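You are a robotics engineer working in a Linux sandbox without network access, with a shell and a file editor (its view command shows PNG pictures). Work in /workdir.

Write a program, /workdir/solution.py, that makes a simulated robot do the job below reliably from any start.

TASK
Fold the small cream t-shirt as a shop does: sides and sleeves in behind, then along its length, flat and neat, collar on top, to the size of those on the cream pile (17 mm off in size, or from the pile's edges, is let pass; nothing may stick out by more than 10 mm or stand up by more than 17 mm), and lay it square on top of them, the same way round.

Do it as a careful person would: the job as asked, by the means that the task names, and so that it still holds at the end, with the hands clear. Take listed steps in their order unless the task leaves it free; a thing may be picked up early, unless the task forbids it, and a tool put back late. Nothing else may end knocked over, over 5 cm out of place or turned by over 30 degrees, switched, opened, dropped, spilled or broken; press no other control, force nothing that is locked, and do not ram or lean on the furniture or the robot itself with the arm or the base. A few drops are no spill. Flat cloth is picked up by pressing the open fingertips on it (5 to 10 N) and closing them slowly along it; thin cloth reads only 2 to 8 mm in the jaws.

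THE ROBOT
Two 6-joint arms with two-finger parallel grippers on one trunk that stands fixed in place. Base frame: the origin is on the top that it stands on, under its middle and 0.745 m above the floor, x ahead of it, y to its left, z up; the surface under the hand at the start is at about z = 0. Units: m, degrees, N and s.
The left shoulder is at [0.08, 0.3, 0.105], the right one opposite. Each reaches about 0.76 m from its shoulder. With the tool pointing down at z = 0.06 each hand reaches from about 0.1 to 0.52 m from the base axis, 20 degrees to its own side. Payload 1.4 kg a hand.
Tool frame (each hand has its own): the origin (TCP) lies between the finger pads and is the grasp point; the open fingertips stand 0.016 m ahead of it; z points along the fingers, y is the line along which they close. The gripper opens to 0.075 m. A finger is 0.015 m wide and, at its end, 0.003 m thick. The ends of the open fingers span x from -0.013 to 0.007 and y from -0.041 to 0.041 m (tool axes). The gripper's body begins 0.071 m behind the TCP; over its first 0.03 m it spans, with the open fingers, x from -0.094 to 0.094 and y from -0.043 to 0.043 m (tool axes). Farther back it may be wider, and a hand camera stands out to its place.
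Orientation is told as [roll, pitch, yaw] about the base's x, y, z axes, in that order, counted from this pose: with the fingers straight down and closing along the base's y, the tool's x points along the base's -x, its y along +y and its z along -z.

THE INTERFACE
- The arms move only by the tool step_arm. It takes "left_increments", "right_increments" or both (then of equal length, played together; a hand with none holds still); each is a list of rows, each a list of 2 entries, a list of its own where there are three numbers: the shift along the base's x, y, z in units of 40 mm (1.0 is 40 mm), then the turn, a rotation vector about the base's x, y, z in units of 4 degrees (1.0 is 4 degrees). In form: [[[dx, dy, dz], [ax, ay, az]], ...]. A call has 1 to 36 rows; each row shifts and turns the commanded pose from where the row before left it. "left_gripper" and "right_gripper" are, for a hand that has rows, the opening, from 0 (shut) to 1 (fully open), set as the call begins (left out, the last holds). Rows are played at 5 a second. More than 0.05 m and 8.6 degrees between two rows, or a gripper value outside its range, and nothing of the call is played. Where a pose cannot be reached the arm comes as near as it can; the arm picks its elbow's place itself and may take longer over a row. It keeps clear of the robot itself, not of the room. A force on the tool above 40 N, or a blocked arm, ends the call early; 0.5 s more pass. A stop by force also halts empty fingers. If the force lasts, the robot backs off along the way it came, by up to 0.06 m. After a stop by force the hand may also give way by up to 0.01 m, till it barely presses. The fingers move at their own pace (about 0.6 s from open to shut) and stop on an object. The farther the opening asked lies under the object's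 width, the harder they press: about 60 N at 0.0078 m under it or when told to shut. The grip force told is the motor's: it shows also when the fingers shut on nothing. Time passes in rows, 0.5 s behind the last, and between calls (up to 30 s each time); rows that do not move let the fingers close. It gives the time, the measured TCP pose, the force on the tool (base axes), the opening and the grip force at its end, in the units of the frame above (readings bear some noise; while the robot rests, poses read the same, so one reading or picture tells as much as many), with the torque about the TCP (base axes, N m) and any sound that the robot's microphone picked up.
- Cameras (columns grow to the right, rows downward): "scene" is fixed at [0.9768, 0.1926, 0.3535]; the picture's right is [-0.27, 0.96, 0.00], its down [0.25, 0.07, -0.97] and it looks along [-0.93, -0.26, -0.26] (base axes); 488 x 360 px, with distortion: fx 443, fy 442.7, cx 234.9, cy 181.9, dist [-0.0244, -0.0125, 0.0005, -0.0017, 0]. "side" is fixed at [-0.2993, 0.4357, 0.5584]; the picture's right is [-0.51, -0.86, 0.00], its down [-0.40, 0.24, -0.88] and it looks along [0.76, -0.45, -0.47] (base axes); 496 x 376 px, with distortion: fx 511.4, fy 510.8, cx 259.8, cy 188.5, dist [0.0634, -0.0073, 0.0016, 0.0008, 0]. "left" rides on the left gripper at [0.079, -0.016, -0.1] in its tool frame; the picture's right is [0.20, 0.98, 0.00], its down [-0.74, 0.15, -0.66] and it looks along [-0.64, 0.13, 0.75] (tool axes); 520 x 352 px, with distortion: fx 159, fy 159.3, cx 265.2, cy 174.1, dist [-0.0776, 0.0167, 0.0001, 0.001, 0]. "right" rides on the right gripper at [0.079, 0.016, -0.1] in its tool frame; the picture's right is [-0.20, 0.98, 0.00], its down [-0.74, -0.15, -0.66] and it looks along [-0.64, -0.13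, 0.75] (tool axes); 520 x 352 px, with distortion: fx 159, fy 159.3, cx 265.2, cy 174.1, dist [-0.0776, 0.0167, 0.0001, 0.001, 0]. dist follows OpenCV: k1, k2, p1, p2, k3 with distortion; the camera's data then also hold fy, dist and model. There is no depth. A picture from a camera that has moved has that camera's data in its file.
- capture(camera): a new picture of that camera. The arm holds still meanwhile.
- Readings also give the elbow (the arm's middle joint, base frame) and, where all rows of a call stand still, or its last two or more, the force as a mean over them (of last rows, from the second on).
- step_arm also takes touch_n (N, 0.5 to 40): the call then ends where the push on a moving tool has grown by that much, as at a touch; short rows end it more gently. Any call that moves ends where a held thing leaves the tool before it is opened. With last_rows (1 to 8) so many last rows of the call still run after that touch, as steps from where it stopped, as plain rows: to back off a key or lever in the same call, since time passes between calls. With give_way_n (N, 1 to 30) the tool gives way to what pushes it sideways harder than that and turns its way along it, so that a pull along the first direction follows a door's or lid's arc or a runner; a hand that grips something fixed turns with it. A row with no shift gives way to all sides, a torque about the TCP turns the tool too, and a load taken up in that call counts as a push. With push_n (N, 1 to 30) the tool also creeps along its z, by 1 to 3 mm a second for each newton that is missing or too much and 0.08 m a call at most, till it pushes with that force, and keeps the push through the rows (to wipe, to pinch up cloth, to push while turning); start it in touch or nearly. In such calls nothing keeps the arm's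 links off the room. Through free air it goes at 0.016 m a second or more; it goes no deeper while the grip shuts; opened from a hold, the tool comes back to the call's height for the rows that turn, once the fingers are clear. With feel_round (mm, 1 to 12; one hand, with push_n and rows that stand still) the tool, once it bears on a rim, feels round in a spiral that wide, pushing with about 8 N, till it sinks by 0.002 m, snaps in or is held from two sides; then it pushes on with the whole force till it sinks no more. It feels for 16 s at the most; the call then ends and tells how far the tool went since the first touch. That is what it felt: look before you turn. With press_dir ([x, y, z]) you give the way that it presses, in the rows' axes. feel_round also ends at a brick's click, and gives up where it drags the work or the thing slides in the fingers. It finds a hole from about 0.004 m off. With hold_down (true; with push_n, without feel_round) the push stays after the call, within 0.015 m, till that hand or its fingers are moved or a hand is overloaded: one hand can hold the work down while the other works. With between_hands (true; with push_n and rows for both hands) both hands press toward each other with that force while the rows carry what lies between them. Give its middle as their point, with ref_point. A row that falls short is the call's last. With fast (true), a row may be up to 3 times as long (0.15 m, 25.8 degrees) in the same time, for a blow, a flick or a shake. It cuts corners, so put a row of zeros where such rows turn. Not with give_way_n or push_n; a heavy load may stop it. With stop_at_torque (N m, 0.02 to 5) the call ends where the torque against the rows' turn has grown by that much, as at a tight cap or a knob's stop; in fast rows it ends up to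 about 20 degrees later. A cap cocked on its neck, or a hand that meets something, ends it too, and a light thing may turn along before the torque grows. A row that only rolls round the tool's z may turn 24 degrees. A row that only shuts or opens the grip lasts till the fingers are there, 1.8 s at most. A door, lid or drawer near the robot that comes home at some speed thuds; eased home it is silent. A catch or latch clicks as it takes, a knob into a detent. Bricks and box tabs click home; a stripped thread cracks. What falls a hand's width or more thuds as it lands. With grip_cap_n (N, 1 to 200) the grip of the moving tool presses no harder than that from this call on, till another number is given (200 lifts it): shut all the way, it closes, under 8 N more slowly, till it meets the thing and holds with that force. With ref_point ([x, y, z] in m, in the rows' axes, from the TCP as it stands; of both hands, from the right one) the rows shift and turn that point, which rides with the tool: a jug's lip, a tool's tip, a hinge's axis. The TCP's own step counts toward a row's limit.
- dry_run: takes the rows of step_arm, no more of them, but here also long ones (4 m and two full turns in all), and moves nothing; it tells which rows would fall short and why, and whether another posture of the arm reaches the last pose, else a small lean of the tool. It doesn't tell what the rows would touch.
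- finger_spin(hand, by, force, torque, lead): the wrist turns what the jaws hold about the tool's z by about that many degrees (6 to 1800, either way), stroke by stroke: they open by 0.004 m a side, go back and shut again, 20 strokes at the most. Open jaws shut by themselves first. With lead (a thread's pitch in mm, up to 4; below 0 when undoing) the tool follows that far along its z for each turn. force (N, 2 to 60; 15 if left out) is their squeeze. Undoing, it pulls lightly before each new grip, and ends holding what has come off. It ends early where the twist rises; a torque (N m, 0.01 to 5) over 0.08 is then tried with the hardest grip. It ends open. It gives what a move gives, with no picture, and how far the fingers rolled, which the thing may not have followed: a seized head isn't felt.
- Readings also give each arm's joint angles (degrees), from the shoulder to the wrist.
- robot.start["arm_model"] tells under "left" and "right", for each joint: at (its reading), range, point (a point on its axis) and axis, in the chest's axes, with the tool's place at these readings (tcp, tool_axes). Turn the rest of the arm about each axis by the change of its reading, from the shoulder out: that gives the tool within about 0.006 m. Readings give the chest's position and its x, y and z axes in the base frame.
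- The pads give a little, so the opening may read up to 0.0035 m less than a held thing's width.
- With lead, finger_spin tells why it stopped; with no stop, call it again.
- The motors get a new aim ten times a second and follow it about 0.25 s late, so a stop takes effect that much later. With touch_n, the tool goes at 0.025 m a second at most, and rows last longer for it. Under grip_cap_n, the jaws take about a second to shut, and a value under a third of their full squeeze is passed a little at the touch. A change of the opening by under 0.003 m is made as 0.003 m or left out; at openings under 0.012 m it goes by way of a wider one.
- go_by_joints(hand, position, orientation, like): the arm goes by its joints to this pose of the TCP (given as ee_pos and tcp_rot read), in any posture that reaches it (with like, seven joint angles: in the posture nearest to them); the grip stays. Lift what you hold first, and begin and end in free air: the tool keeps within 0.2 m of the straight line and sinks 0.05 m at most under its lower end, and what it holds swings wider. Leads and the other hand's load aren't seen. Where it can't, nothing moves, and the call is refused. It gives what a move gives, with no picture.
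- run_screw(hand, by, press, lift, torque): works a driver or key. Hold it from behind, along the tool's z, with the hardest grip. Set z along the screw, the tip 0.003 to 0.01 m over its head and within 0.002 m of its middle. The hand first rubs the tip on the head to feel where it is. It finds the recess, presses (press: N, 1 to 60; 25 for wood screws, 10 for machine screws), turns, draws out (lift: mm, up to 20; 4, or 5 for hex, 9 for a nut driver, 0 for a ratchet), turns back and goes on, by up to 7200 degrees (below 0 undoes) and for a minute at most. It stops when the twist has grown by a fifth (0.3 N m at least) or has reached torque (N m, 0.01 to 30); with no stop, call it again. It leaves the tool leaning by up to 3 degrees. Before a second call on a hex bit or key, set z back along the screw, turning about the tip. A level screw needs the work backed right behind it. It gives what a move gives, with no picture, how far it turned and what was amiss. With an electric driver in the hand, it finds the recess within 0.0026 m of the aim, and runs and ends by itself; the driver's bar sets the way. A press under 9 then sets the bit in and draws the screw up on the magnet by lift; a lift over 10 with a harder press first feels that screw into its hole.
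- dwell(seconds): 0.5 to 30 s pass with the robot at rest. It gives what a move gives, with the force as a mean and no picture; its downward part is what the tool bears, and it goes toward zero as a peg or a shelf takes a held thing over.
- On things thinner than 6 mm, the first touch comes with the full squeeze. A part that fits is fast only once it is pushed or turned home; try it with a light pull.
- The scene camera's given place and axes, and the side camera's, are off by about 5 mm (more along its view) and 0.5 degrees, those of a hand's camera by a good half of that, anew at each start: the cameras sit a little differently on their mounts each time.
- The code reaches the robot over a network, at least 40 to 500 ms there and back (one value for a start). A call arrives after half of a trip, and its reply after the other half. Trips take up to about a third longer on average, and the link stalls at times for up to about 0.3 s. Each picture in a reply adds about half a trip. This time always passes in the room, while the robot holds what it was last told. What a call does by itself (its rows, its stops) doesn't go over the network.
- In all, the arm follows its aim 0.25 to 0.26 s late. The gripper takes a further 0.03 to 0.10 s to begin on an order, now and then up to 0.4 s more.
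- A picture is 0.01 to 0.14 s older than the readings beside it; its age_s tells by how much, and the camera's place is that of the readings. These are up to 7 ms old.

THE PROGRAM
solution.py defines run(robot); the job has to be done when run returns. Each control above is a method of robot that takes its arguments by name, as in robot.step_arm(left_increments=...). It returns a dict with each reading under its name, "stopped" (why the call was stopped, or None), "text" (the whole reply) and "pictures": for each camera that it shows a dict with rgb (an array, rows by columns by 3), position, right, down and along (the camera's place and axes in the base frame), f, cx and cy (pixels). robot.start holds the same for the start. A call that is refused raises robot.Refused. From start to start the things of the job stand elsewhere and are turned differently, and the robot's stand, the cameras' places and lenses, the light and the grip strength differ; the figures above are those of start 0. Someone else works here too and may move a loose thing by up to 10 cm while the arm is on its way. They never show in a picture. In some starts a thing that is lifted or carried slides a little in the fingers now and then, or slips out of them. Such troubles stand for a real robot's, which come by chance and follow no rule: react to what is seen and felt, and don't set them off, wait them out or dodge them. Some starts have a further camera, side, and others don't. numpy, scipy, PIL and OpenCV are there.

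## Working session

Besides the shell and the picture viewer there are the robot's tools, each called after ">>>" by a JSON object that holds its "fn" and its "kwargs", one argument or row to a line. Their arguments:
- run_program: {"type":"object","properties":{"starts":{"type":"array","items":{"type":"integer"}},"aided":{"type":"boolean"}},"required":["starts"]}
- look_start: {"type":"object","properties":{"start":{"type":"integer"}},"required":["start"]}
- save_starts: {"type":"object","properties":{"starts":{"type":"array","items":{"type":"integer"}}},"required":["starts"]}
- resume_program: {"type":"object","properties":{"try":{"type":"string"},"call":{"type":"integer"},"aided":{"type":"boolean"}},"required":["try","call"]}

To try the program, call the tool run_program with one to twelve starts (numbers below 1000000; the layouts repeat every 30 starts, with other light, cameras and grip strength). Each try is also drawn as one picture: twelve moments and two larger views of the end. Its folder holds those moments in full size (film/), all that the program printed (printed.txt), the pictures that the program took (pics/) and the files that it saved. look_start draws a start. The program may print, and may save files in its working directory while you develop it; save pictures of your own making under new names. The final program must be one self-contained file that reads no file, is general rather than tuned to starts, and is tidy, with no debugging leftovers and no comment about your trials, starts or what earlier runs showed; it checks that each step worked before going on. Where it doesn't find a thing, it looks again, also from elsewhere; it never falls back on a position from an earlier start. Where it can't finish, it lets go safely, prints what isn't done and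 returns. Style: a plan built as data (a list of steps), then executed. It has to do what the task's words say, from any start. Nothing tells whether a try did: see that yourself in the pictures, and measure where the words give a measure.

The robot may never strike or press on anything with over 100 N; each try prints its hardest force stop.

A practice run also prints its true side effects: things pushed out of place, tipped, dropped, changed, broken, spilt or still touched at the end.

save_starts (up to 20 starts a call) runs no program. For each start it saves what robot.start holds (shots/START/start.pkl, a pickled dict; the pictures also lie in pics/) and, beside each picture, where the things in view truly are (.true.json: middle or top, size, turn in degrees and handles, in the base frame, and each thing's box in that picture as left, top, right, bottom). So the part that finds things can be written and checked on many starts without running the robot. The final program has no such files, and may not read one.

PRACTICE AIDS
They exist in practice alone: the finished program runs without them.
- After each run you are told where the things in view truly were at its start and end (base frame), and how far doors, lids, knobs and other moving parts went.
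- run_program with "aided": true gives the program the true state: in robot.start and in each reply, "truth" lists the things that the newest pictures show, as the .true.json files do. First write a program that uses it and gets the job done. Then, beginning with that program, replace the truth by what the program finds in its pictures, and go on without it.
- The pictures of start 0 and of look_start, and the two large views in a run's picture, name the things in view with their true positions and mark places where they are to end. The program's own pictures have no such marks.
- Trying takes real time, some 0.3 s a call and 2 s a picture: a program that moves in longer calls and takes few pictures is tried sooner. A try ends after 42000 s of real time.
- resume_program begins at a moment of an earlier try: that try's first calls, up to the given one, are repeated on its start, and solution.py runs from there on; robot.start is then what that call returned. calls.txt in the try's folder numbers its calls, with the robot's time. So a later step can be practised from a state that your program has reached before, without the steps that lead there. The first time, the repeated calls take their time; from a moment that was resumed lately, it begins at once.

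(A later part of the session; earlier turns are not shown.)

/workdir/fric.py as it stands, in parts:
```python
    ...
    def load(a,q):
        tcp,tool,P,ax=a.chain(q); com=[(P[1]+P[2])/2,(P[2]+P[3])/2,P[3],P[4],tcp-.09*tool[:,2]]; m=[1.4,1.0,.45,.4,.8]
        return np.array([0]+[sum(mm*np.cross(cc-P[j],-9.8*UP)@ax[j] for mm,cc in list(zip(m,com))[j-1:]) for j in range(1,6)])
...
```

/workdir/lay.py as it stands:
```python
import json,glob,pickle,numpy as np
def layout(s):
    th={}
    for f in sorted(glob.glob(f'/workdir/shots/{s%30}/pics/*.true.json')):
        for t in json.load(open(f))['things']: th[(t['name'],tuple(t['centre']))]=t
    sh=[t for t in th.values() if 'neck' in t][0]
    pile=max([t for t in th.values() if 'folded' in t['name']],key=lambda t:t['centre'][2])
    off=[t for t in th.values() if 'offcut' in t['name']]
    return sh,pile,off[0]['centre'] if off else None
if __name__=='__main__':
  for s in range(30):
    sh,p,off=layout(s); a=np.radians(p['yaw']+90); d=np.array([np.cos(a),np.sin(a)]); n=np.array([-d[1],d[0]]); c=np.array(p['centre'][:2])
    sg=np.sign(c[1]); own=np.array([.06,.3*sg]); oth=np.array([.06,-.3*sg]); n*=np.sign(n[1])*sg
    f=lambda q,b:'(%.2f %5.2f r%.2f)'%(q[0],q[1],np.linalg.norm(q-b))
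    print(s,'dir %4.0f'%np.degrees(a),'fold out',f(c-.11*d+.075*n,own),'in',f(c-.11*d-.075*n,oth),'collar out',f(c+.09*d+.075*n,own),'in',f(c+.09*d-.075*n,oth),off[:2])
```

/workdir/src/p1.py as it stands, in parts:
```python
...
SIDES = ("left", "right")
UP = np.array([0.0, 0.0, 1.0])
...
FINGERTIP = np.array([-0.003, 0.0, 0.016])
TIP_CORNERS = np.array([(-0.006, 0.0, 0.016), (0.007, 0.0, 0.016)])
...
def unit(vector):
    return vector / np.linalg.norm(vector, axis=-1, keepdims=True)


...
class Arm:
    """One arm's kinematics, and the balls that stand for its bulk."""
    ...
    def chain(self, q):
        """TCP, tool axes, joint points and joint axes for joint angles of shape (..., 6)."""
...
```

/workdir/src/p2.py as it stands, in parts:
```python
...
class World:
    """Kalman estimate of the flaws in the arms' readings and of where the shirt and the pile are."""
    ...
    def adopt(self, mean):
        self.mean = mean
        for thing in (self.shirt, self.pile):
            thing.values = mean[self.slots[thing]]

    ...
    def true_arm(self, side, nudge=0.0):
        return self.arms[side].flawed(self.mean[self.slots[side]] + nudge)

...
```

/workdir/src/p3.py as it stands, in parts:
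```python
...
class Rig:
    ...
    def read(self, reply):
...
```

View /workdir/v/a.png

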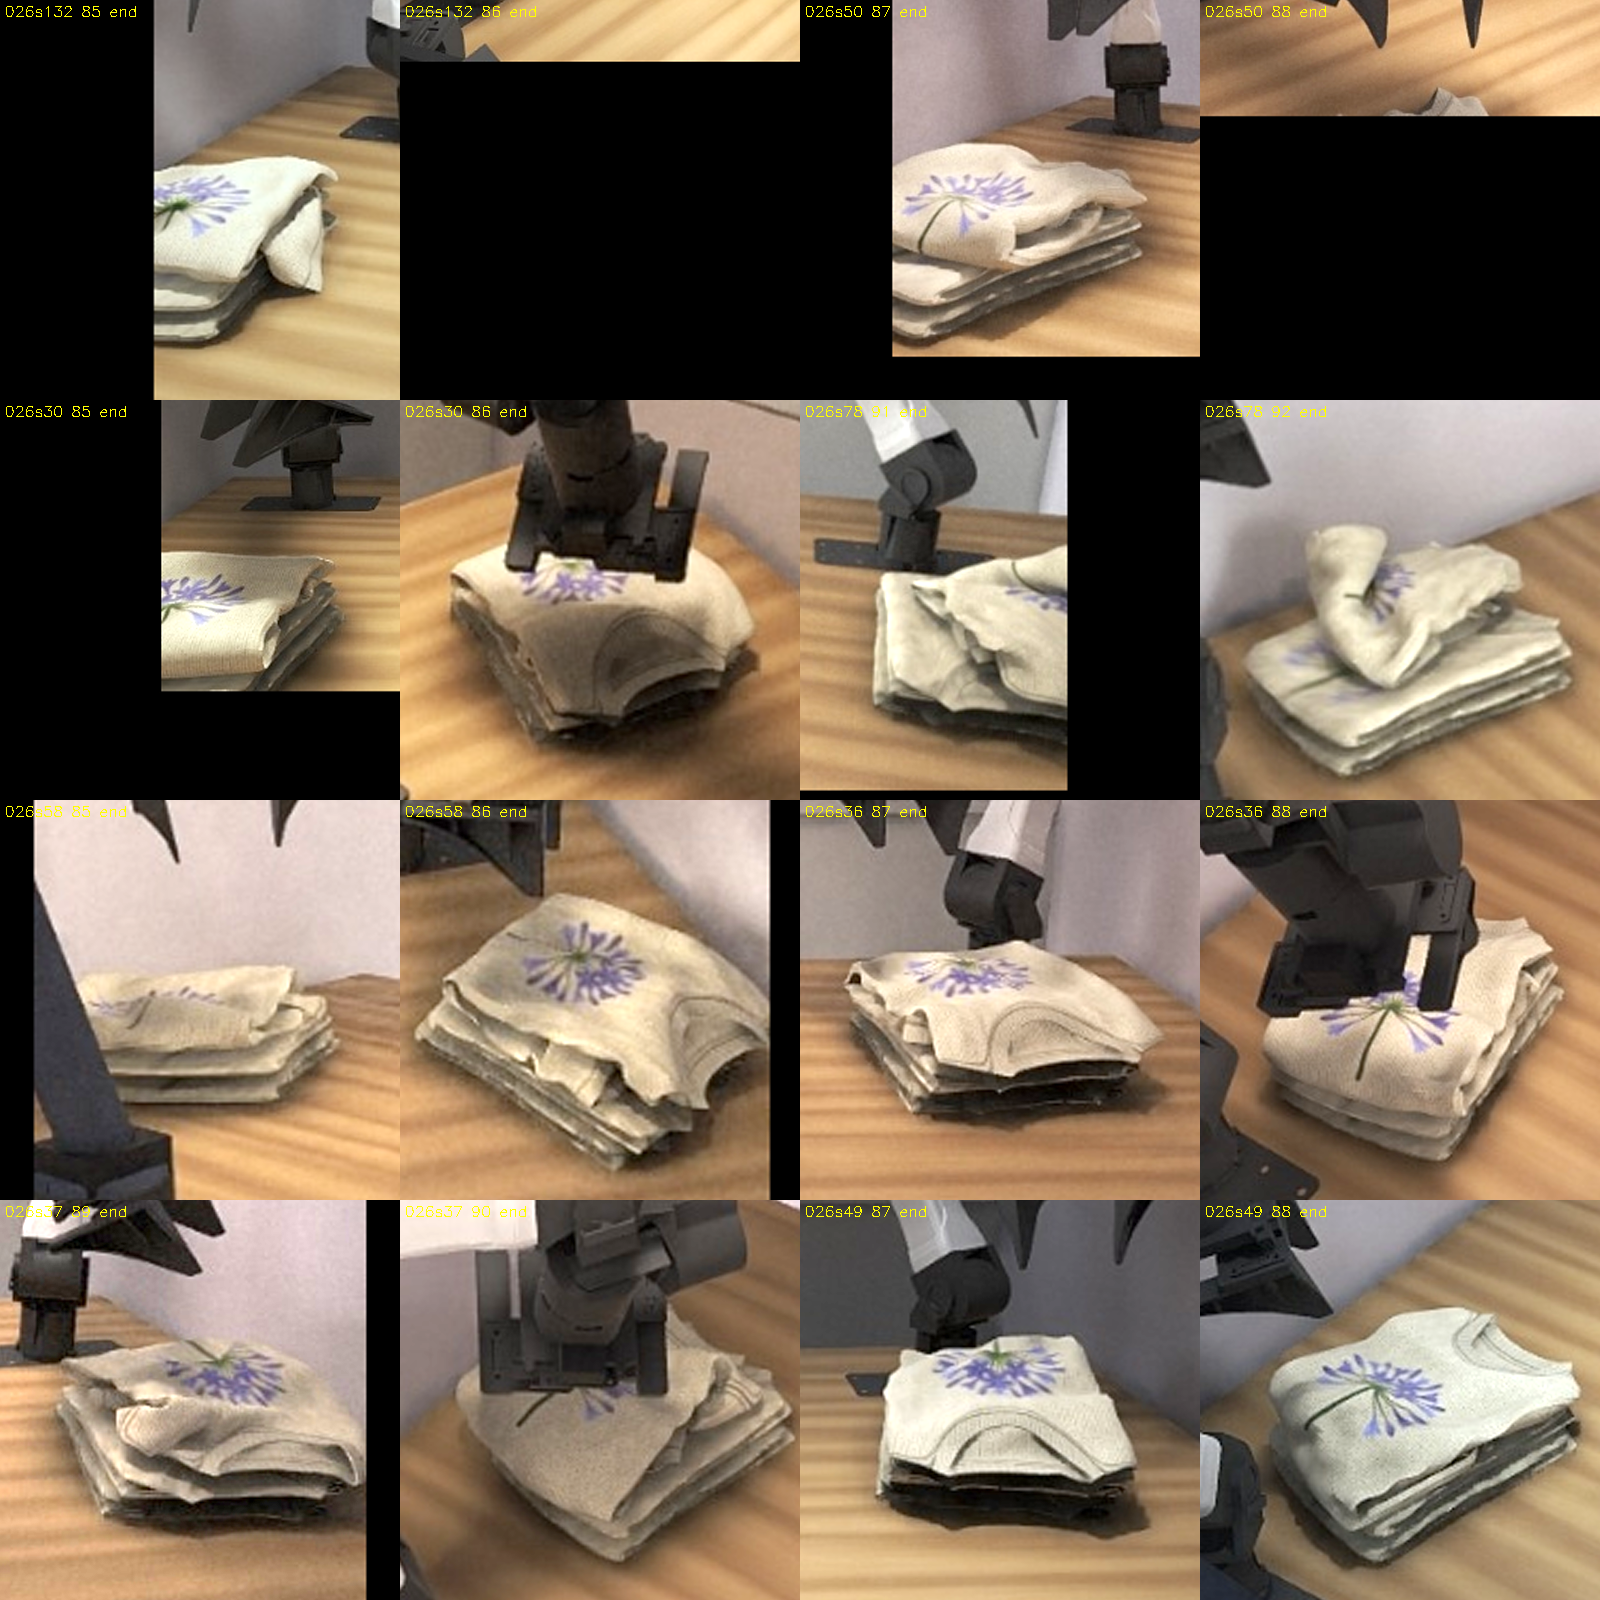

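View /workdir/v/b.png

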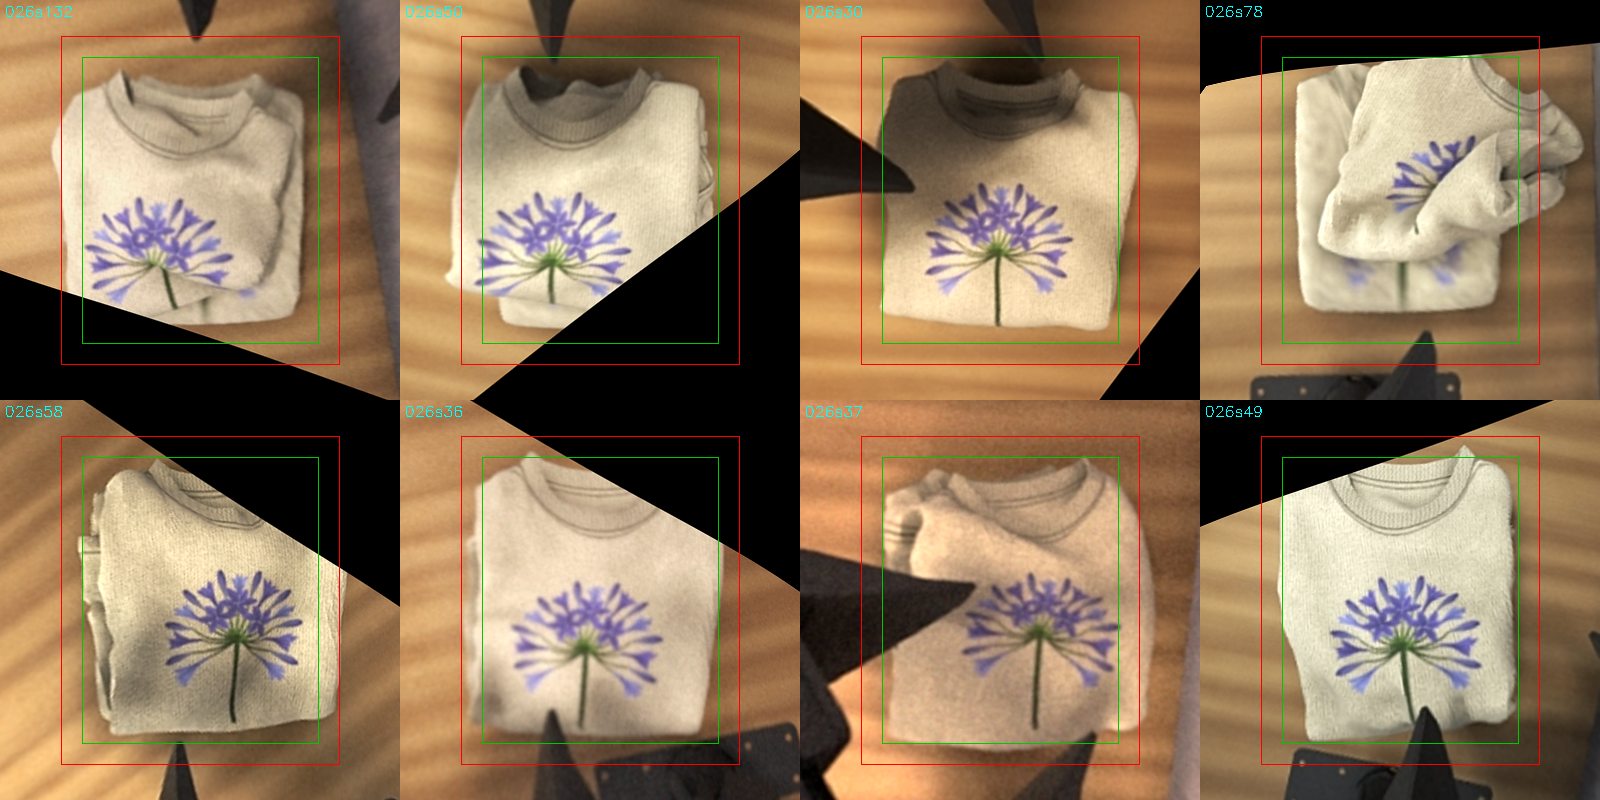

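```bash
cd /workdir; export OMP_NUM_THREADS=1 OPENBLAS_NUM_THREADS=1; cat hang3.py; timeout 200 python hang3.py runs/026_*; cat lg.sh; for s in 78 58 37; do ./lg.sh 026s$s 6 8; done
```

```text
import pickle,sys,numpy as np
np.set_printoptions(precision=0,suppress=True,linewidth=220)
for d in sys.argv[1:]:
    D=pickle.load(open(d+'/views.pkl','rb')); pl=max([x for x in D['start']['truth'] if 'folded' in x['name']],key=lambda x:x['centre'][2])
    a=np.radians(pl['yaw']+270); al=np.array([np.cos(a),np.sin(a),0]); M=np.array([np.cross([0,0,1],al),al,[0,0,1]]); c=np.array(pl['centre'])*[1,1,0]; f=lambda p:np.round((np.array(p)-c)@M.T*1e3).astype(int)
    go=False; last=-9; print(d[5:]); s=lambda P:' '.join(','.join(map(str,p)) for p in P)
    for n,tag,t in D['truth']:
        X=[x for x in t if 'neck' in x]; go|=tag=='grip'
        if not go or not X or n==last+1 or tag=='grip': continue
        last=n; x=X[0]; C=f(x['corners']); C=C[np.argsort(C[:,1])]; C=np.vstack([C[:2][np.argsort(C[:2,0])],C[2:][np.argsort(C[2:,0])]])
        print('  ',n,'neck',s([f(x['neck'])]),'corn',s(C),'hem',s(f(x['own_corners'][:2])),'top %.0f'%(x['top_z']*1e3))
026_start132
   77 neck 374,154,57 corn 277,161,62 468,159,88 296,284,90 450,305,120 hem 295,152,16 413,193,114 top 151
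   79 neck 2,-122,115 corn -92,-108,133 90,-129,130 -30,21,115 134,28,8 hem 126,24,2 51,-88,168 top 199
   81 neck -8,-73,43 corn -100,-42,49 44,-96,44 -58,63,79 133,33,9 hem 124,29,2 43,-23,82 top 107
   83 neck -8,-76,43 corn -101,-42,41 44,-99,45 -58,67,69 133,34,11 hem 125,29,3 43,-22,67 top 90
   85 neck 13,-85,43 corn -80,-59,48 100,-88,47 -39,69,61 103,97,50 hem 129,26,2 61,-25,68 top 90
026_start30
   77 neck 304,-40,69 corn 198,-25,87 396,-46,99 232,128,134 401,108,144 hem 263,-9,105 351,-3,134 top 162
   79 neck -4,-138,127 corn -107,-127,159 83,-148,136 -65,30,183 103,-2,188 hem -39,-114,170 55,-107,187 top 223
   81 neck -11,-86,43 corn -113,-60,73 87,-90,45 -69,96,91 98,71,70 hem -43,-45,75 50,-36,82 top 123
   83 neck -9,-88,43 corn -111,-64,59 82,-97,47 -67,99,69 98,73,56 hem -44,-48,59 51,-36,66 top 101
   85 neck -3,-94,43 corn -106,-80,47 85,-99,50 -80,98,58 98,85,51 hem -45,-49,56 53,-33,69 top 83
026_start36
   79 neck 241,-55,111 corn 154,-65,158 329,-28,122 125,101,90 297,136,96 hem 188,-39,124 272,-11,95 top 167
   81 neck 0,-28,151 corn -82,-10,200 94,-24,162 -64,143,129 106,130,122 hem -48,1,161 42,2,138 top 204
   83 neck -5,-96,48 corn -89,-84,97 88,-90,61 -72,98,59 96,89,59 hem -54,-67,59 32,-62,46 top 108
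   85 neck -6,-97,43 corn -89,-84,80 90,-87,46 -73,99,59 102,83,45 hem -58,-67,46 32,-61,43 top 92
   87 neck -10,-102,43 corn -108,-85,45 88,-92,46 -73,104,64 101,89,47 hem -61,-67,46 31,-62,43 top 82
026_start37
   81 neck 319,-26,101 corn 245,-19,134 432,-19,120 257,161,108 411,96,75 hem 254,1,120 314,21,4 top 162
   83 neck -2,-21,139 corn -83,-8,178 110,-7,147 -71,156,134 97,111,80 hem -68,0,165 0,-2,45 top 201
   85 neck -11,-80,43 corn -87,-79,79 96,-68,47 -77,101,75 96,106,44 hem -79,-58,55 1,-6,47 top 108
   87 neck -11,-81,43 corn -89,-80,60 97,-66,43 -87,93,75 96,106,45 hem -77,-53,46 1,-5,45 top 94
   89 neck -29,-91,43 corn -105,-95,31 77,-72,55 -102,103,61 85,109,55 hem -100,-50,19 -4,-7,44 top 89
026_start49
   79 neck 255,-114,97 corn 185,-89,136 347,-130,130 241,85,123 391,59,85 hem 230,-50,117 314,-57,104 top 163
   81 neck -13,-35,150 corn -82,-12,200 85,-32,162 -45,162,157 93,140,89 hem -47,25,171 36,30,144 top 215
   83 neck -9,-100,46 corn -74,-99,96 86,-89,73 -69,87,100 74,117,45 hem -47,-48,75 32,-28,50 top 122
   85 neck -8,-102,43 corn -80,-96,73 89,-88,54 -74,82,79 74,118,44 hem -50,-45,53 31,-29,44 top 107
   87 neck -1,-107,43 corn -85,-97,48 89,-102,46 -76,90,71 74,119,42 hem -48,-46,46 34,-28,45 top 97
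026_start50
   79 neck 253,-82,57 corn 166,-52,75 327,-114,96 253,113,75 384,27,103 hem 198,-25,61 315,-35,137 top 167
   81 neck -12,-134,123 corn -103,-123,158 74,-148,141 -45,40,144 102,-19,169 hem -82,-103,145 51,-87,201 top 237
   83 neck -17,-94,61 corn -102,-66,67 72,-93,49 -51,85,70 104,34,82 hem -79,-50,60 56,-18,95 top 129
   85 neck -15,-96,60 corn -104,-65,56 73,-95,47 -51,85,68 105,41,72 hem -80,-48,54 55,-17,76 top 111
   87 neck 13,-95,51 corn -78,-83,64 95,-95,43 -52,90,66 116,63,55 hem -74,-55,55 79,-10,73 top 89
026_start58
   77 neck 288,230,118 corn 212,202,155 349,258,141 137,356,106 301,416,70 hem 236,235,107 312,311,143 top 167
   79 neck 15,-15,187 corn -81,-22,193 74,9,218 -106,129,137 62,143,92 hem -45,-8,153 55,64,193 top 232
   81 neck 15,-95,98 corn -82,-95,111 91,-53,120 -93,79,69 71,108,54 hem -46,-85,68 60,-19,103 top 143
   83 neck 15,-95,76 corn -80,-95,88 93,-54,100 -94,79,64 70,110,52 hem -44,-86,49 62,-20,84 top 122
   85 neck -18,-100,43 corn -108,-104,46 64,-86,66 -105,93,54 66,106,63 hem -65,-87,47 48,-41,53 top 80
026_start78
   83 neck 373,-68,117 corn 280,-50,137 456,-66,152 300,109,124 483,105,98 hem 329,-4,130 412,1,123 top 168
   85 neck -11,-20,165 corn -107,5,178 73,-18,193 -24,119,172 116,124,130 hem -57,40,165 32,44,173 top 207
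   87 neck -42,-55,78 corn -93,-34,65 37,-86,107 -92,40,92 97,58,62 hem -67,9,89 14,-26,93 top 146
   89 neck -39,-59,53 corn -91,-38,43 41,-88,79 -88,36,71 97,62,47 hem -65,5,68 17,-28,68 top 126
   91 neck -87,-72,44 corn -158,-51,1 -18,-119,51 -122,24,48 64,48,53 hem -134,-37,16 -28,-50,55 top 122
#!/bin/bash
# lg.sh run from to : compact log of the moves from the press on
sed -n "/^== $2/,/^== $3/p" runs/${1/s/_start}/log.txt | sed -n '/push/,$p' | sed -E 's/ w[0-9]+ / /; s/pile \[.*//; s/ marks.*shirt/ S/; s/ dq.*//; s/([0-9][0-9])\.[0-9]?/\1/g; s/  +/ /g; s/\[ /[/g; s/ \]/]/g' | awk '/^ miss/{printf "%s",$0;next}{printf "\n%s",$0}' | cut -c1-${4:-210}

t218 n8 push=7.0 tips [233 29 6.8] [249 -102 11] gap [50 49] Fz 7.6 7.7 
 fit79 l [56] tip own [-58 94] z6.0 S [337 -14 -171] [-10 3.3 13 17 96 81 7.2 90 91 -6.7 15] 
 fit80 r [50] tip own [73 100] z11 S [337 -14 -171] [-10 3.5 13 17 96 81 7. 90 91 -6.9 15] 
t222 n6 push=7.0 open=0.0 tips [239 17 5.8] [248 -93 11] gap [8.1 8.9] Fz 8.1 8.2 
t223 n3 tips [237 19 8.8] [246 -95 16] gap [8.1 8.5] Fz 0.7 1.2 
== 7 lay the shirt on the pile call 144
t226 n9 tips [232 24 128] [243 -96 134] gap [8.1 8.5] Fz -0.9 -0.9  miss [-7.7 1.2 -9.7] [-0.7 -0.7 -6.6]
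t232 n25 tips [212 391 160] [206 277 174] gap [7.8 7.8] Fz 1.6 -3.1  miss [-2.6 -8.5 -11] [-0.3 -1.1 5.]
t237 n13 tips [261 391 90] [275 293 94] gap [7.4 7.8] Fz 0.0 -2.1  miss [-16 -8.4 9.8] [1.8 13 13]
t239 n6 tips [266 390 68] [276 289 68] gap [7.4 7.8] Fz 3.9 0.3  miss [-10 -9.1 7.5] [4.2 9.3 7.6]
t241 n3 open=0.024 tips [283 424 62] [269 255 48] gap [23 24] Fz 1.1 0.7 
t244 n10 tips [293 470 131] [270 199 98] gap [23 24] Fz -1.0 -0.4  miss [8.1 6.1 -0.9] [0.6 0.2 -16]
== 8 check the result call 158

t208 n8 push=7.0 tips [217 25 11] [242 -98 13] gap [50 49] Fz 8.3 9.5 
 fit73 l [52] tip own [-53 103] z11 S [329 -4.7 -168] [-18 -9.9 29 17 94 93 6.8 80 89 -4.9 18] 
 fit74 r [83] tip own [73 104] z12 S [329 -4.5 -167] [-18 -10 28 17 94 93 6.8 80 89 -5.1 18] 
t212 n6 push=7.0 open=0.0 tips [224 9.9 12] [243 -88 13] gap [8.2 8.8] Fz 6.5 8.3 
t213 n3 tips [223 12 16] [241 -90 17] gap [8.2 8.7] Fz 0.9 0.4 
== 7 lay the shirt on the pile call 134
t217 n9 tips [222 16 132] [241 -90 136] gap [8.2 8.7] Fz -1.1 -2.0  miss [-0.7 0.1 -7.2] [-1.4 0.4 -4.4]
t223 n23 tips [285 356 169] [327 260 173] gap [8. 8.3] Fz -1.5 -2.3  miss [-6.5 1.8 -4.] [-17 -0.7 3.5]
t226 n10 tips [347 392 83] [398 298 85] gap [8. 8.3] Fz -0.1 0.6  miss [-0.2 2. 1.] [-3.3 0.3 4.4]
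t229 n5 tips [348 391 63] [400 299 65] gap [8. 8.3] Fz 2.4 1.6  miss [2. 2. 0.5] [-0. 1.6 4.3]
t236 n3 open=0.024 tips [345 396 60] [418 288 61] gap [24 24] Fz 1.6 1.1 
t239 n8 tips [315 442 129] [438 233 103] gap [24 24] Fz -0.3 0.6  miss [-2.7 8.8 -1.2] [1.6 -1.6 -19]
== 8 check the result call 148

t183 n8 push=7.0 tips [241 39 18] [242 -93 11] gap [49 49] Fz 7.7 9.7 
 fit77 l [70] tip own [-54 103] z19 S [344 -16 179] [-14 -26 60 18 98 78 12 81 95 -4.1 18] 
 fit78 r [83] tip own [78 101] z10 S [344 -16 179] [-14 -27 60 18 99 78 12 81 95 -4.2 19] 
t187 n6 push=7.0 open=0.0 tips [243 32 17] [244 -86 7.4] gap [7.4 3.8] Fz 7.2 8.3 
t188 n3 tips [242 33 20] [242 -87 10] gap [7.4 3.8] Fz 2.3 1.1 
== 7 lay the shirt on the pile call 140
t191 n9 tips [242 39 140] [241 -88 143] gap [7. 3.8] Fz -1.5 -1.2  miss [-1. 2.4 1.1] [-0.8 -0.3 3.1]
t196 n21 tips [300 359 172] [286 234 171] gap [7. 3.8] Fz -1.2 -2.3  miss [-5.1 -2.2 -0.5] [-5.6 -3.7 1.8]
t198 n9 tips [370 354 83] [359 229 83] gap [7. 3.8] Fz 0.1 -1.8  miss [-2.1 1. 1.3] [0.7 0.1 1.8]
t200 n5 tips [372 355 65] [358 230 66] gap [7. 3.8] Fz 3.7 0.5  miss [2.1 1.4 3.3] [2. 1. 4.7]
t206 n3 open=0.024 tips [374 356 62] [357 230 65] gap [24 24] Fz 1.3 0.6 
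t208 n9 tips [381 406 127] [349 169 117] gap [24 24] Fz -1.1 -0.6  miss [0.9 5.6 -4.6] [1.5 -5.2 -15]
== 8 check the result call 154
```

```bash
cd /workdir; export OMP_NUM_THREADS=1 OPENBLAS_NUM_THREADS=1; python - <<'E'
import pickle
D=pickle.load(open('runs/026_start36/views.pkl','rb'))
for x in [t for t in D['truth'] if t[1]=='end'][0][2]:
    if 'shirt' in x['name']: print(x)
E
for s in 30 50; do ./lg.sh 026s$s 6 8; done; cat runs/026_start36/printed.txt | tail -5; python crop.py v/a.png 4 400 026s78:fold:3 026s78:held:-4 026s78:held:-3 026s78:held:-2 026s36:held:-4 026s36:held:-1
```

```text
{'name': 'small cream t-shirt', 'centre': [0.242, 0.233, 0.057], 'corners': [[0.357, 0.158, 0.046], [0.319, 0.35, 0.045], [0.138, 0.286, 0.064], [0.18, 0.116, 0.047]], 'top_z': 0.082, 'own_corners': [[0.309, 0.301, 0.046], [0.318, 0.209, 0.043], [0.281, 0.3, 0.06], [0.297, 0.198, 0.05]], 'lies_open': 0.28, 'neck': [0.351, 0.256, 0.043]}
{'name': 'folded cream t-shirt', 'centre': [0.252, 0.23, 0.031], 'size': [0.189, 0.229, 0.021], 'yaw': -81.0, 'tilt': 0, 'foot_top_z': [0.021, 0.042]}
{'name': 'folded cream t-shirt', 'centre': [0.254, 0.227, 0.01], 'size': [0.189, 0.229, 0.021], 'yaw': -83.0, 'tilt': 0, 'foot_top_z': [-0.002, 0.022]}

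t213 n8 push=7.0 tips [570 86 9.3] [570 -41 9.5] gap [50 49] Fz 8.6 8.1 
 fit73 l [73] tip own [60 122] z10 S [449 24 0.7] [-18 -26 2.4 20 92 91 -6.9 98 92 -7.1 23] 
 fit74 r [60] tip own [-68 121] z9.5 S [449 24 0.8] [-18 -26 2.7 20 92 91 -7.2 98 91 -7.3 23] 
t221 n6 push=7.0 open=0.0 tips [575 76 9.1] [575 -32 9.7] gap [8. 6.9] Fz 8.2 7.0 
t222 n3 tips [573 76 17] [573 -31 17] gap [7.8 6.9] Fz 0.1 0.4 
== 7 lay the shirt on the pile call 133
t226 n9 tips [566 78 129] [567 -38 123] gap [7.8 6.7] Fz -1.2 -0.2  miss [-5.4 -0.5 -15] [-3.8 -3.2 -19]
t232 n21 tips [439 -212 191] [434 -328 179] gap [7.6 6.7] Fz -1.7 0.7  miss [-4.9 2.7 15] [0.6 0.3 4.2]
t236 n10 tips [510 -221 83] [499 -337 88] gap [7.6 6.7] Fz 0.4 -1.5  miss [-1.2 0.3 -3.2] [-0.9 -2. 4.2]
t238 n5 tips [511 -221 66] [499 -336 65] gap [7.6 6.7] Fz 0.9 1.6  miss [2.1 -0. 0.5] [0.4 -2. 1.9]
t242 n3 open=0.024 tips [513 -219 59] [498 -337 61] gap [23 23] Fz -0.7 -0.6 
t244 n8 tips [512 -159 114] [494 -390 125] gap [23 23] Fz 0.7 -1.0  miss [4.9 2. -6.8] [2.8 -6. -5.7]
== 8 check the result call 147

t194 n8 push=7.0 tips [535 115 8.3] [561 -7.4 21] gap [49 49] Fz 6.9 7.8 
 fit75 l [94] tip own [55 116] z9.5 S [430 42 9.3] [-24 -3. -42 26 92 83 -10 91 111 -4.1 19] 
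 fit76 r [57] tip own [-70 121] z20 S [430 42 9.3] [-24 -3. -42 26 92 83 -10 91 111 -4.1 19] 
t198 n6 push=7.0 open=0.0 tips [539 106 9.1] [564 -0.4 17] gap [8. 4.2] Fz 8.3 7.1 
t200 n3 tips [539 107 16] [560 -3. 23] gap [7.8 4.2] Fz 0.0 0.6 
== 7 lay the shirt on the pile call 136
t203 n9 tips [534 107 126] [548 -5.2 118] gap [7.6 4.2] Fz -2.1 0.5  miss [-4.4 -0.8 -15] [-9.8 2.4 -24]
t208 n20 tips [411 -141 193] [402 -251 184] gap [7.4 4.2] Fz 1.1 0.7  miss [-7. -4. 16] [5.3 1.3 9.4]
t211 n10 tips [479 -155 87] [461 -269 89] gap [7.4 4.2] Fz -0.4 0.2  miss [-3.5 0.4 0.7] [-0.3 1.8 5.2]
t213 n5 tips [481 -156 69] [461 -270 70] gap [7.4 4.2] Fz 1.8 3.8  miss [0.3 -1.7 2.2] [1.9 0. 5.7]
t220 n3 open=0.024 tips [486 -151 65] [461 -276 64] gap [24 24] Fz 2.5 2.3 
t222 n8 tips [502 -91 116] [444 -332 123] gap [24 24] Fz -0.8 -1.6  miss [8.9 4.4 -13] [-1.9 -5.7 -10]
== 8 check the result call 150
```

View /workdir/v/a.png

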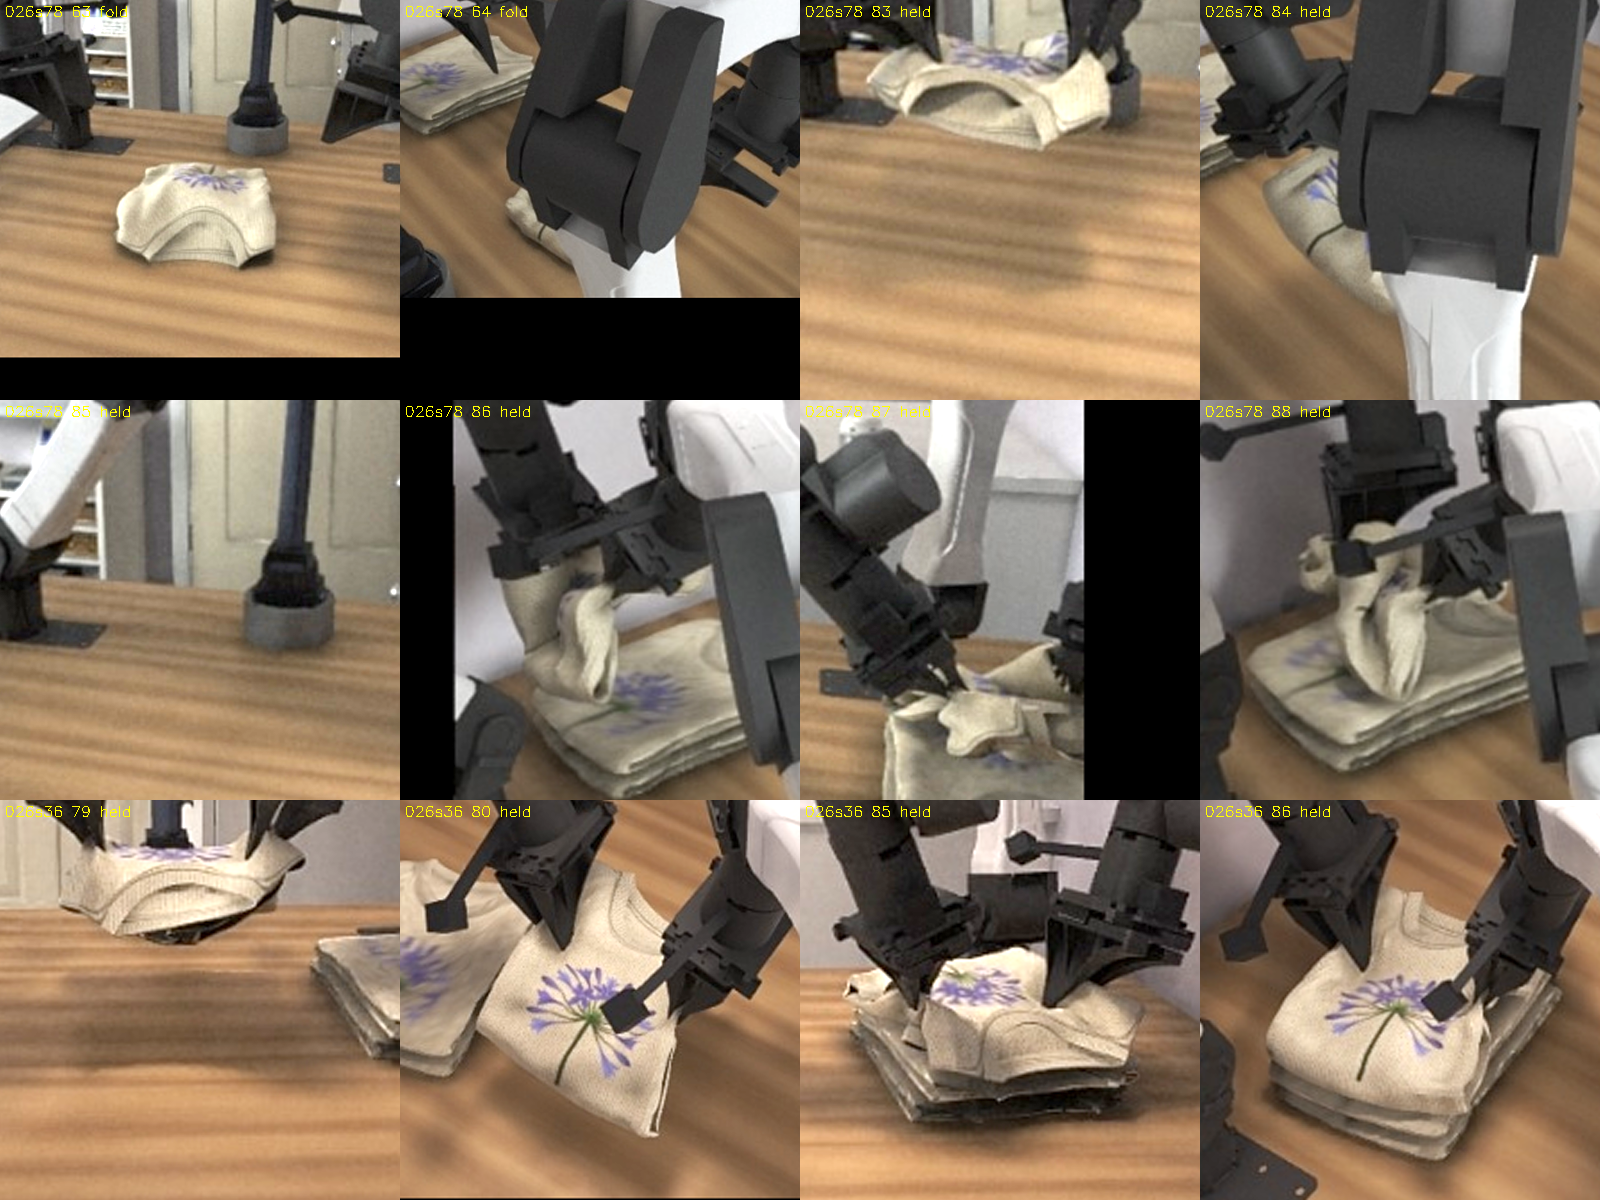

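```bash
cd /workdir; export OMP_NUM_THREADS=1 OPENBLAS_NUM_THREADS=1; cat t14.py; timeout 100 python t14.py 026_start78; cat sim.py
```

```text
import pickle,sys,numpy as np
exec(''.join(open('/workdir/src/%s.py'%n).read() for n in ('p1','p2')),globals())
np.set_printoptions(precision=0,suppress=True,linewidth=200)
d='runs/'+sys.argv[1]; D=pickle.load(open(d+'/views.pkl','rb')); S=pickle.load(open(d+'/job7.pkl','rb')); W=World([Arm(D['start'],s) for s in SIDES]); W.adopt(S['mean']); A=[W.true_arm(s) for s in SIDES]
T0=None
for c in D['calls'][-7:-3]:
    P=np.concatenate([[c['q0']],c['path']]); P=np.concatenate([np.linspace(P[:-1],P[1:],2,axis=1,endpoint=False).reshape(-1,2,6),P[-1:]])
    for q in P:
        C=[a.chain(x) for a,x in zip(A,q)]; tp=np.array([c[0]+c[1]@FINGERTIP for c in C]); y=unit(tp[0]-tp[1]); x=unit(np.cross(y,UP)); F=np.array([x,y,np.cross(x,y)])
        T=[F@c[1] for c in C]; T0=T0 or T
        print(*tp*1e3,'span %.0f'%(np.linalg.norm(tp[0]-tp[1])*1e3),*[np.degrees(turn_between(a,b)) for a,b in zip(T0,T)])
    print()
[238.  20.   9.] [246. -95.  17.] span 115 [0. 0. 0.] [0. 0. 0.]
[238.  20.  32.] [247. -96.  36.] span 116 [-2.  0. -2.] [ 0. -0. -0.]
[238.  22.  55.] [247. -97.  56.] span 119 [-5.  0. -4.] [ 0. -1. -0.]
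[240.  19.  97.] [249. -94.  98.] span 114 [-6.  0. -4.] [ 2. -3. -2.]
[240.  24. 139.] [245. -95. 141.] span 119 [-8.  0. -1.] [ 3. -5. -1.]

[232.  25. 129.] [244. -96. 134.] span 122 [-5.  3. -6.] [ 3. -5. -4.]
[254. 121. 162.] [253.  -4. 156.] span 126 [-9.  1.  8.] [ 3. -7.  1.]
[241. 213. 179.] [231.  93. 179.] span 120 [-5. -0. 20.] [13. -6.  3.]
[254. 312. 176.] [230. 188. 176.] span 126 [-0. -3. 52.] [20. -7.  8.]
[215. 400. 172.] [207. 279. 169.] span 121 [ 3. -2. 71.] [25. -9.  0.]

[212. 391. 160.] [207. 278. 174.] span 115 [ 8. -1. 67.] [ 34. -10.  -2.]
[212. 397. 148.] [207. 279. 155.] span 118 [-5. -0. 85.] [30. -6. -2.]
[212. 401. 136.] [208. 280. 136.] span 121 [-17.   1. 104.] [26. -2. -1.]
[224. 402. 123.] [220. 280. 123.] span 121 [-19.   5. 115.] [25. -2. -2.]
[236. 400. 108.] [232. 280. 109.] span 120 [-20.   7. 127.] [24. -2. -2.]
[249. 400. 100.] [246. 281. 100.] span 120 [-20.   9. 132.] [23. -3. -3.]
[263. 400.  90.] [259. 280.  91.] span 119 [-20.  11. 138.] [23. -3. -3.]
[271. 400.  86.] [267. 280.  86.] span 119 [-19.  12. 140.] [22. -3. -3.]
[278. 399.  81.] [274. 280.  81.] span 119 [-18.  13. 143.] [22. -3. -3.]

[261. 391.  90.] [276. 293.  94.] span 99 [ -6.  23. 135.] [ 27.  -7. -13.]
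[269. 395.  76.] [274. 287.  77.] span 108 [ -8.  25. 143.] [23. -5. -8.]
[276. 399.  61.] [272. 280.  61.] span 119 [ -9.  26. 149.] [20. -4. -5.]

"""Kinematic stand-in for the robot: runs the Job's planning on the true layouts."""
import sys,pickle,time,numpy as np
from lay import layout
src=''.join(open('/workdir/src/%s.py'%n).read() for n in ('p1','p2','p3')); exec(src,globals())
np.set_printoptions(precision=0,suppress=True,linewidth=220)
class Fake:
    class Refused(Exception): pass
    def __init__(s,n):
        s.start=pickle.load(open(f'/workdir/shots/{n%30}/start.pkl','rb')); s.A=[Arm(s.start,h) for h in SIDES]
        s.q=np.array([a.rest for a in s.A]); s.pose=[list(a.chain(q)[:2]) for a,q in zip(s.A,s.q)]; s.gap=[.075,.075]; s.trace=[]; s.t=0; s.tag=''
        s.real=[p[0] for p in s.pose]; s.start.update(s.reply())
    def reply(s):
        r=dict(t=s.t,stopped=None,text='')
        for k,h in enumerate(SIDES):
            r[h+'_ee_pos']=s.real[k]; r[h+'_tcp_rot']=Rotation.from_matrix(s.pose[k][1]@TOOL_DOWN).as_euler('xyz',degrees=True)
            r[h+'_joint angles']=np.insert(np.degrees(s.q[k]),2,0); r[h+'_finger_gap']=s.gap[k]; r[h+'_contact_force']=[0,0,0]
        return r
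    def dry_run(s,**k): return dict(text='every row is in reach')
    def step_arm(s,**k):
        n=len(k.get('left_increments') or k['right_increments'])
        for i in range(n):
            for j,h in enumerate(SIDES):
                if h+'_increments' in k:
                    d,a=np.array(k[h+'_increments'][i]); s.pose[j]=[s.pose[j][0]+.04*d,turn(np.radians(4)*a)@s.pose[j][1]]
                    if 'push_n' in k: s.pose[j][0]=s.pose[j][0]-UP*((s.pose[j][0]+s.pose[j][1]@FINGERTIP)[2]-.002+.018)
                    s.real[j]=s.pose[j][0]+UP*max(0,.002-(s.pose[j][0]+s.pose[j][1]@FINGERTIP)[2])
                    s.q[j]=s.A[j].angles_for(s.real[j],s.pose[j][1],s.q[j])
                    if h+'_gripper' in k: s.gap[j]=max(k[h+'_gripper']*.075,s.thick)
            s.trace.append((s.tag,s.q.copy()))
        assert len(s.trace)<2500
        s.t+=n*.2+.8; return s.reply()
    thick=.0033
def truth(n):
    sh,pt,_=layout(n); N=np.array(sh['neck']); c=np.array(sh['own_corners']); v=(c[0]+c[1])/2-N
    return [N[0],N[1],np.arctan2(v[1],v[0])],[*pt['centre'][:2],np.radians(pt['yaw']+270)]
def make(n):
    Rig.TRAIL=np.zeros(6); R=Fake(n); j=Job(R); sh,pl=truth(n)
    j.world.forget(j.world.slots[j.shirt][:3],sh,Shirt.SPREAD[:3]); j.world.forget(j.world.slots[j.pile][:3],pl,Pile.SPREAD[:3]); j.keep_clear_of_pile()
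    j.rig.view=lambda side:None; j.fit=lambda views,things:np.ones((len(views),len(things)))
    R.notes=[]; carry=j.carry
    def c(fold,w,*a,**k):
        def rel():
            tp=j.tips(); y=unit(tp[0]-tp[1]); x=unit(np.cross(y,UP)); return [np.array([x,y,np.cross(x,y)])@a.chain(q)[1] for a,q in zip(R.A,R.q)]
        if len(w)==9: R.T0=rel()
        r=carry(fold,w,*a,**k); goal=w[len(w)-len(r[0])-1]; tp=j.tips(); e=max(np.linalg.norm(t-goal[h].place) for t,h in zip(tp,SIDES))
        T=[a.chain(q)[1] for a,q in zip(R.A,R.q)]; ln=unit(tp[0]-tp[1])
        e=[np.linalg.norm(t-goal[h].place)*1e3 for t,h in zip(tp,SIDES)]
        if isinstance(fold,Transfer): R.notes.append('|e%.0f '%max(e)+' '.join('%+.0f%+.0f%+.0f'%tuple(np.degrees(turn_between(u,v))) for u,v in zip(R.T0,rel())) if len(r[0]) in (0,5) else '')
        elif isinstance(fold,HalfFold) and not r[0]: R.notes.append('H x%.0f e%.0f ln%+.0f%+.0f'%(tp[:,0].mean()*1e3,max(e),*[np.degrees(np.arctan2(-t[:,2]@j.shirt.along,-t[2,2])) for t in T]))
        elif not r[0] and max(e)>12: R.notes.append('e%.0f'%max(e))
        return r
    j.carry=c
    return R,j
if __name__=='__main__':
    out={}
    for n in map(int,sys.argv[2:]):
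        R,j=make(n); t=time.time()
        try:
            for name,step,a in PLAN[1:]: R.tag=name; step(j,**a)
        except AssertionError: print('diverged',R.tag); continue
        out[n]=R.trace; Q=np.array([q for _,q in R.trace]); B=[a.balls(a.chain(Q[:,k])) for k,a in enumerate(R.A)]
        g=(np.linalg.norm(B[0][:,:,None]-B[1][:,None],axis=-1)-Arm.RADII[:,None]-Arm.RADII).min((1,2))
        sg=np.min([(np.linalg.norm(b[:,Arm.WRIST][:,:,None]-b[:,Arm.UPPER][:,None],axis=-1)-Arm.RADII[Arm.WRIST][:,None]-Arm.RADII[Arm.UPPER]).min((1,2)) for b in B],0)
        lim=np.min([np.degrees(np.minimum(Q[:,k]-a.low,a.high-Q[:,k])).min(1) for k,a in enumerate(R.A)],0)
        st=lambda i:[p[0] for p in PLAN].index(R.trace[i][0]); print(n,'aa%.0f@%d'%(g.min()*1e3,st(g.argmin())),'self%.0f@%d'%(sg.min()*1e3,st(sg.argmin())),'lim%.0f@%d'%(lim.min(),st(lim.argmin())),*[x for x in R.notes if x],flush=True)
    pickle.dump(out,open(sys.argv[1],'wb'))
```

```bash
cd /workdir; export OMP_NUM_THREADS=1 OPENBLAS_NUM_THREADS=1; cat > t15.py <<'E'
# Transfer: finger heights at the press, gaps, hand orientation in the cloth frame at pinch and at lay
import pickle,sys,numpy as np
exec(''.join(open('/workdir/src/%s.py'%n).read() for n in ('p1','p2')),globals())
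np.set_printoptions(precision=0,suppress=True,linewidth=200)
for d in sys.argv[1:]:
    D=pickle.load(open(d+'/views.pkl','rb')); S=pickle.load(open(d+'/job7.pkl','rb')); W=World([Arm(D['start'],s) for s in SIDES]); W.adopt(S['mean']); A=[W.true_arm(s) for s in SIDES]
    C=D['calls']; i=max(k for k,c in enumerate(C) if c['k'].get('opening')==0.0); j=min(k for k,c in enumerate(C) if k>i and c['k'].get('opening'))
    def fr(q):
        ch=[a.chain(x) for a,x in zip(A,q)]; tp=np.array([c[0]+c[1]@FINGERTIP for c in ch]); y=unit(tp[0]-tp[1]); x=unit(np.cross(y,UP)); F=np.array([x,y,np.cross(x,y)])
        return ch,[F@c[1] for c in ch]
    ch,_=fr(C[i]['q0']); zs=[]
    for k,c in enumerate(ch):
        s=np.sign(c[1][1,1])*(1-2*k); zs.append('%3.0f/%3.0f'%tuple(min((c[0]+c[1]@(p+[0,o*s*.026,0]))[2] for p in TIP_CORNERS)*1e3 for o in (1,-1)))
    import re; gaps=re.findall(r'finger_gap: ([0-9.]+)',C[i]['text'])
    _,T0=fr(C[i+1]['q1']); _,T1=fr(C[j]['q0'])
    ang=lambda T:'%+3.0f%+3.0f%+4.0f'%tuple(np.degrees([np.arctan2(-T[1,2],-T[2,2]),np.arctan2(-T[0,2],-T[2,2]),np.arctan2(-T[0,1],T[1,1])]))
    print(d[5:].ljust(12),'out/in',*zs,'gap',*gaps,'| leanY,leanX,yaw L',ang(T0[0]),'->',ang(T1[0]),' R',ang(T0[1]),'->',ang(T1[1]))
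E
timeout 200 python t15.py runs/025_* runs/026_*
```

```text
025_start1   out/in   4/ 16   8/ 20 gap 0.007 0.0086 | leanY,leanX,yaw L +12 +4  -4 -> +19 -5  -3  R -18 -5+175 -> -29 -2+177
025_start12  out/in  19/ 31  -3/  7 gap 0.0039 0.0 | leanY,leanX,yaw L +24-13  +1 -> +54-22  +4  R  +9-16+147 ->  -2 -1  +4
025_start17  out/in   6/ 17   4/ 15 gap 0.0084 0.0077 | leanY,leanX,yaw L +15 -1  +0 -> +14 -6  +1  R -16 +3  +1 -> -36-20  +2
025_start18  out/in   2/ 14   6/ 17 gap 0.0083 0.0077 | leanY,leanX,yaw L +16 +8-170 ->  +6 +7  +2  R -17-13  +5 -> -43 -4  +5
025_start20  out/in  12/ 24   6/ 18 gap 0.0077 0.0041 | leanY,leanX,yaw L +15 -5  -3 -> +37-25  -1  R -14-18  -2 -> -23 +2  -2
025_start9   out/in   8/ 19  13/ 24 gap 0.0065 0.0086 | leanY,leanX,yaw L +15 -8  -8 -> +13 -2  -6  R -17 -1+167 -> -30-19+164
026_start132 out/in   9/ 21   5/ 16 gap 0.0084 0.0041 | leanY,leanX,yaw L +19-11  +1 -> +53-15  -2  R -11-26  +4 ->  -8 -5  -2
026_start30  out/in   1/ 13   0/ 12 gap 0.008 0.0069 | leanY,leanX,yaw L +15-21  +2 -> +46-42  -2  R -16-22  +3 -> -15 -8  +1
026_start36  out/in   9/ 21  -2/  9 gap 0.0081 0.0046 | leanY,leanX,yaw L +23 +2  +1 -> +19 -3  +1  R  -6 +4  -0 -> -21 -2  +0
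026_start37  out/in  13/ 24   5/ 17 gap 0.0074 0.0038 | leanY,leanX,yaw L +19 +5  -1 -> +10 -1  -1  R -10 +3  -3 -> -34 -6  -1
026_start49  out/in   6/ 18   4/ 16 gap 0.0087 0.0066 | leanY,leanX,yaw L +19 -2  +0 -> +11 -2  +2  R -11+11  -1 -> -29 +1  +2
026_start50  out/in   2/ 14  11/ 22 gap 0.008 0.0042 | leanY,leanX,yaw L +12 -5  -0 -> +37-24  -4  R -18-27  +1 -> -21 -5  -4
026_start58  out/in   6/ 17   7/ 19 gap 0.0082 0.0088 | leanY,leanX,yaw L +16 +4  +2 ->  +9 -5  +4  R -16 +0  -2 -> -44-47  +7
026_start78  out/in  -0/ 12   6/ 17 gap 0.0081 0.0089 | leanY,leanX,yaw L  +8-14-163 ->  +8+10 -19  R -18 +6  +2 -> -41 -7  -8
```

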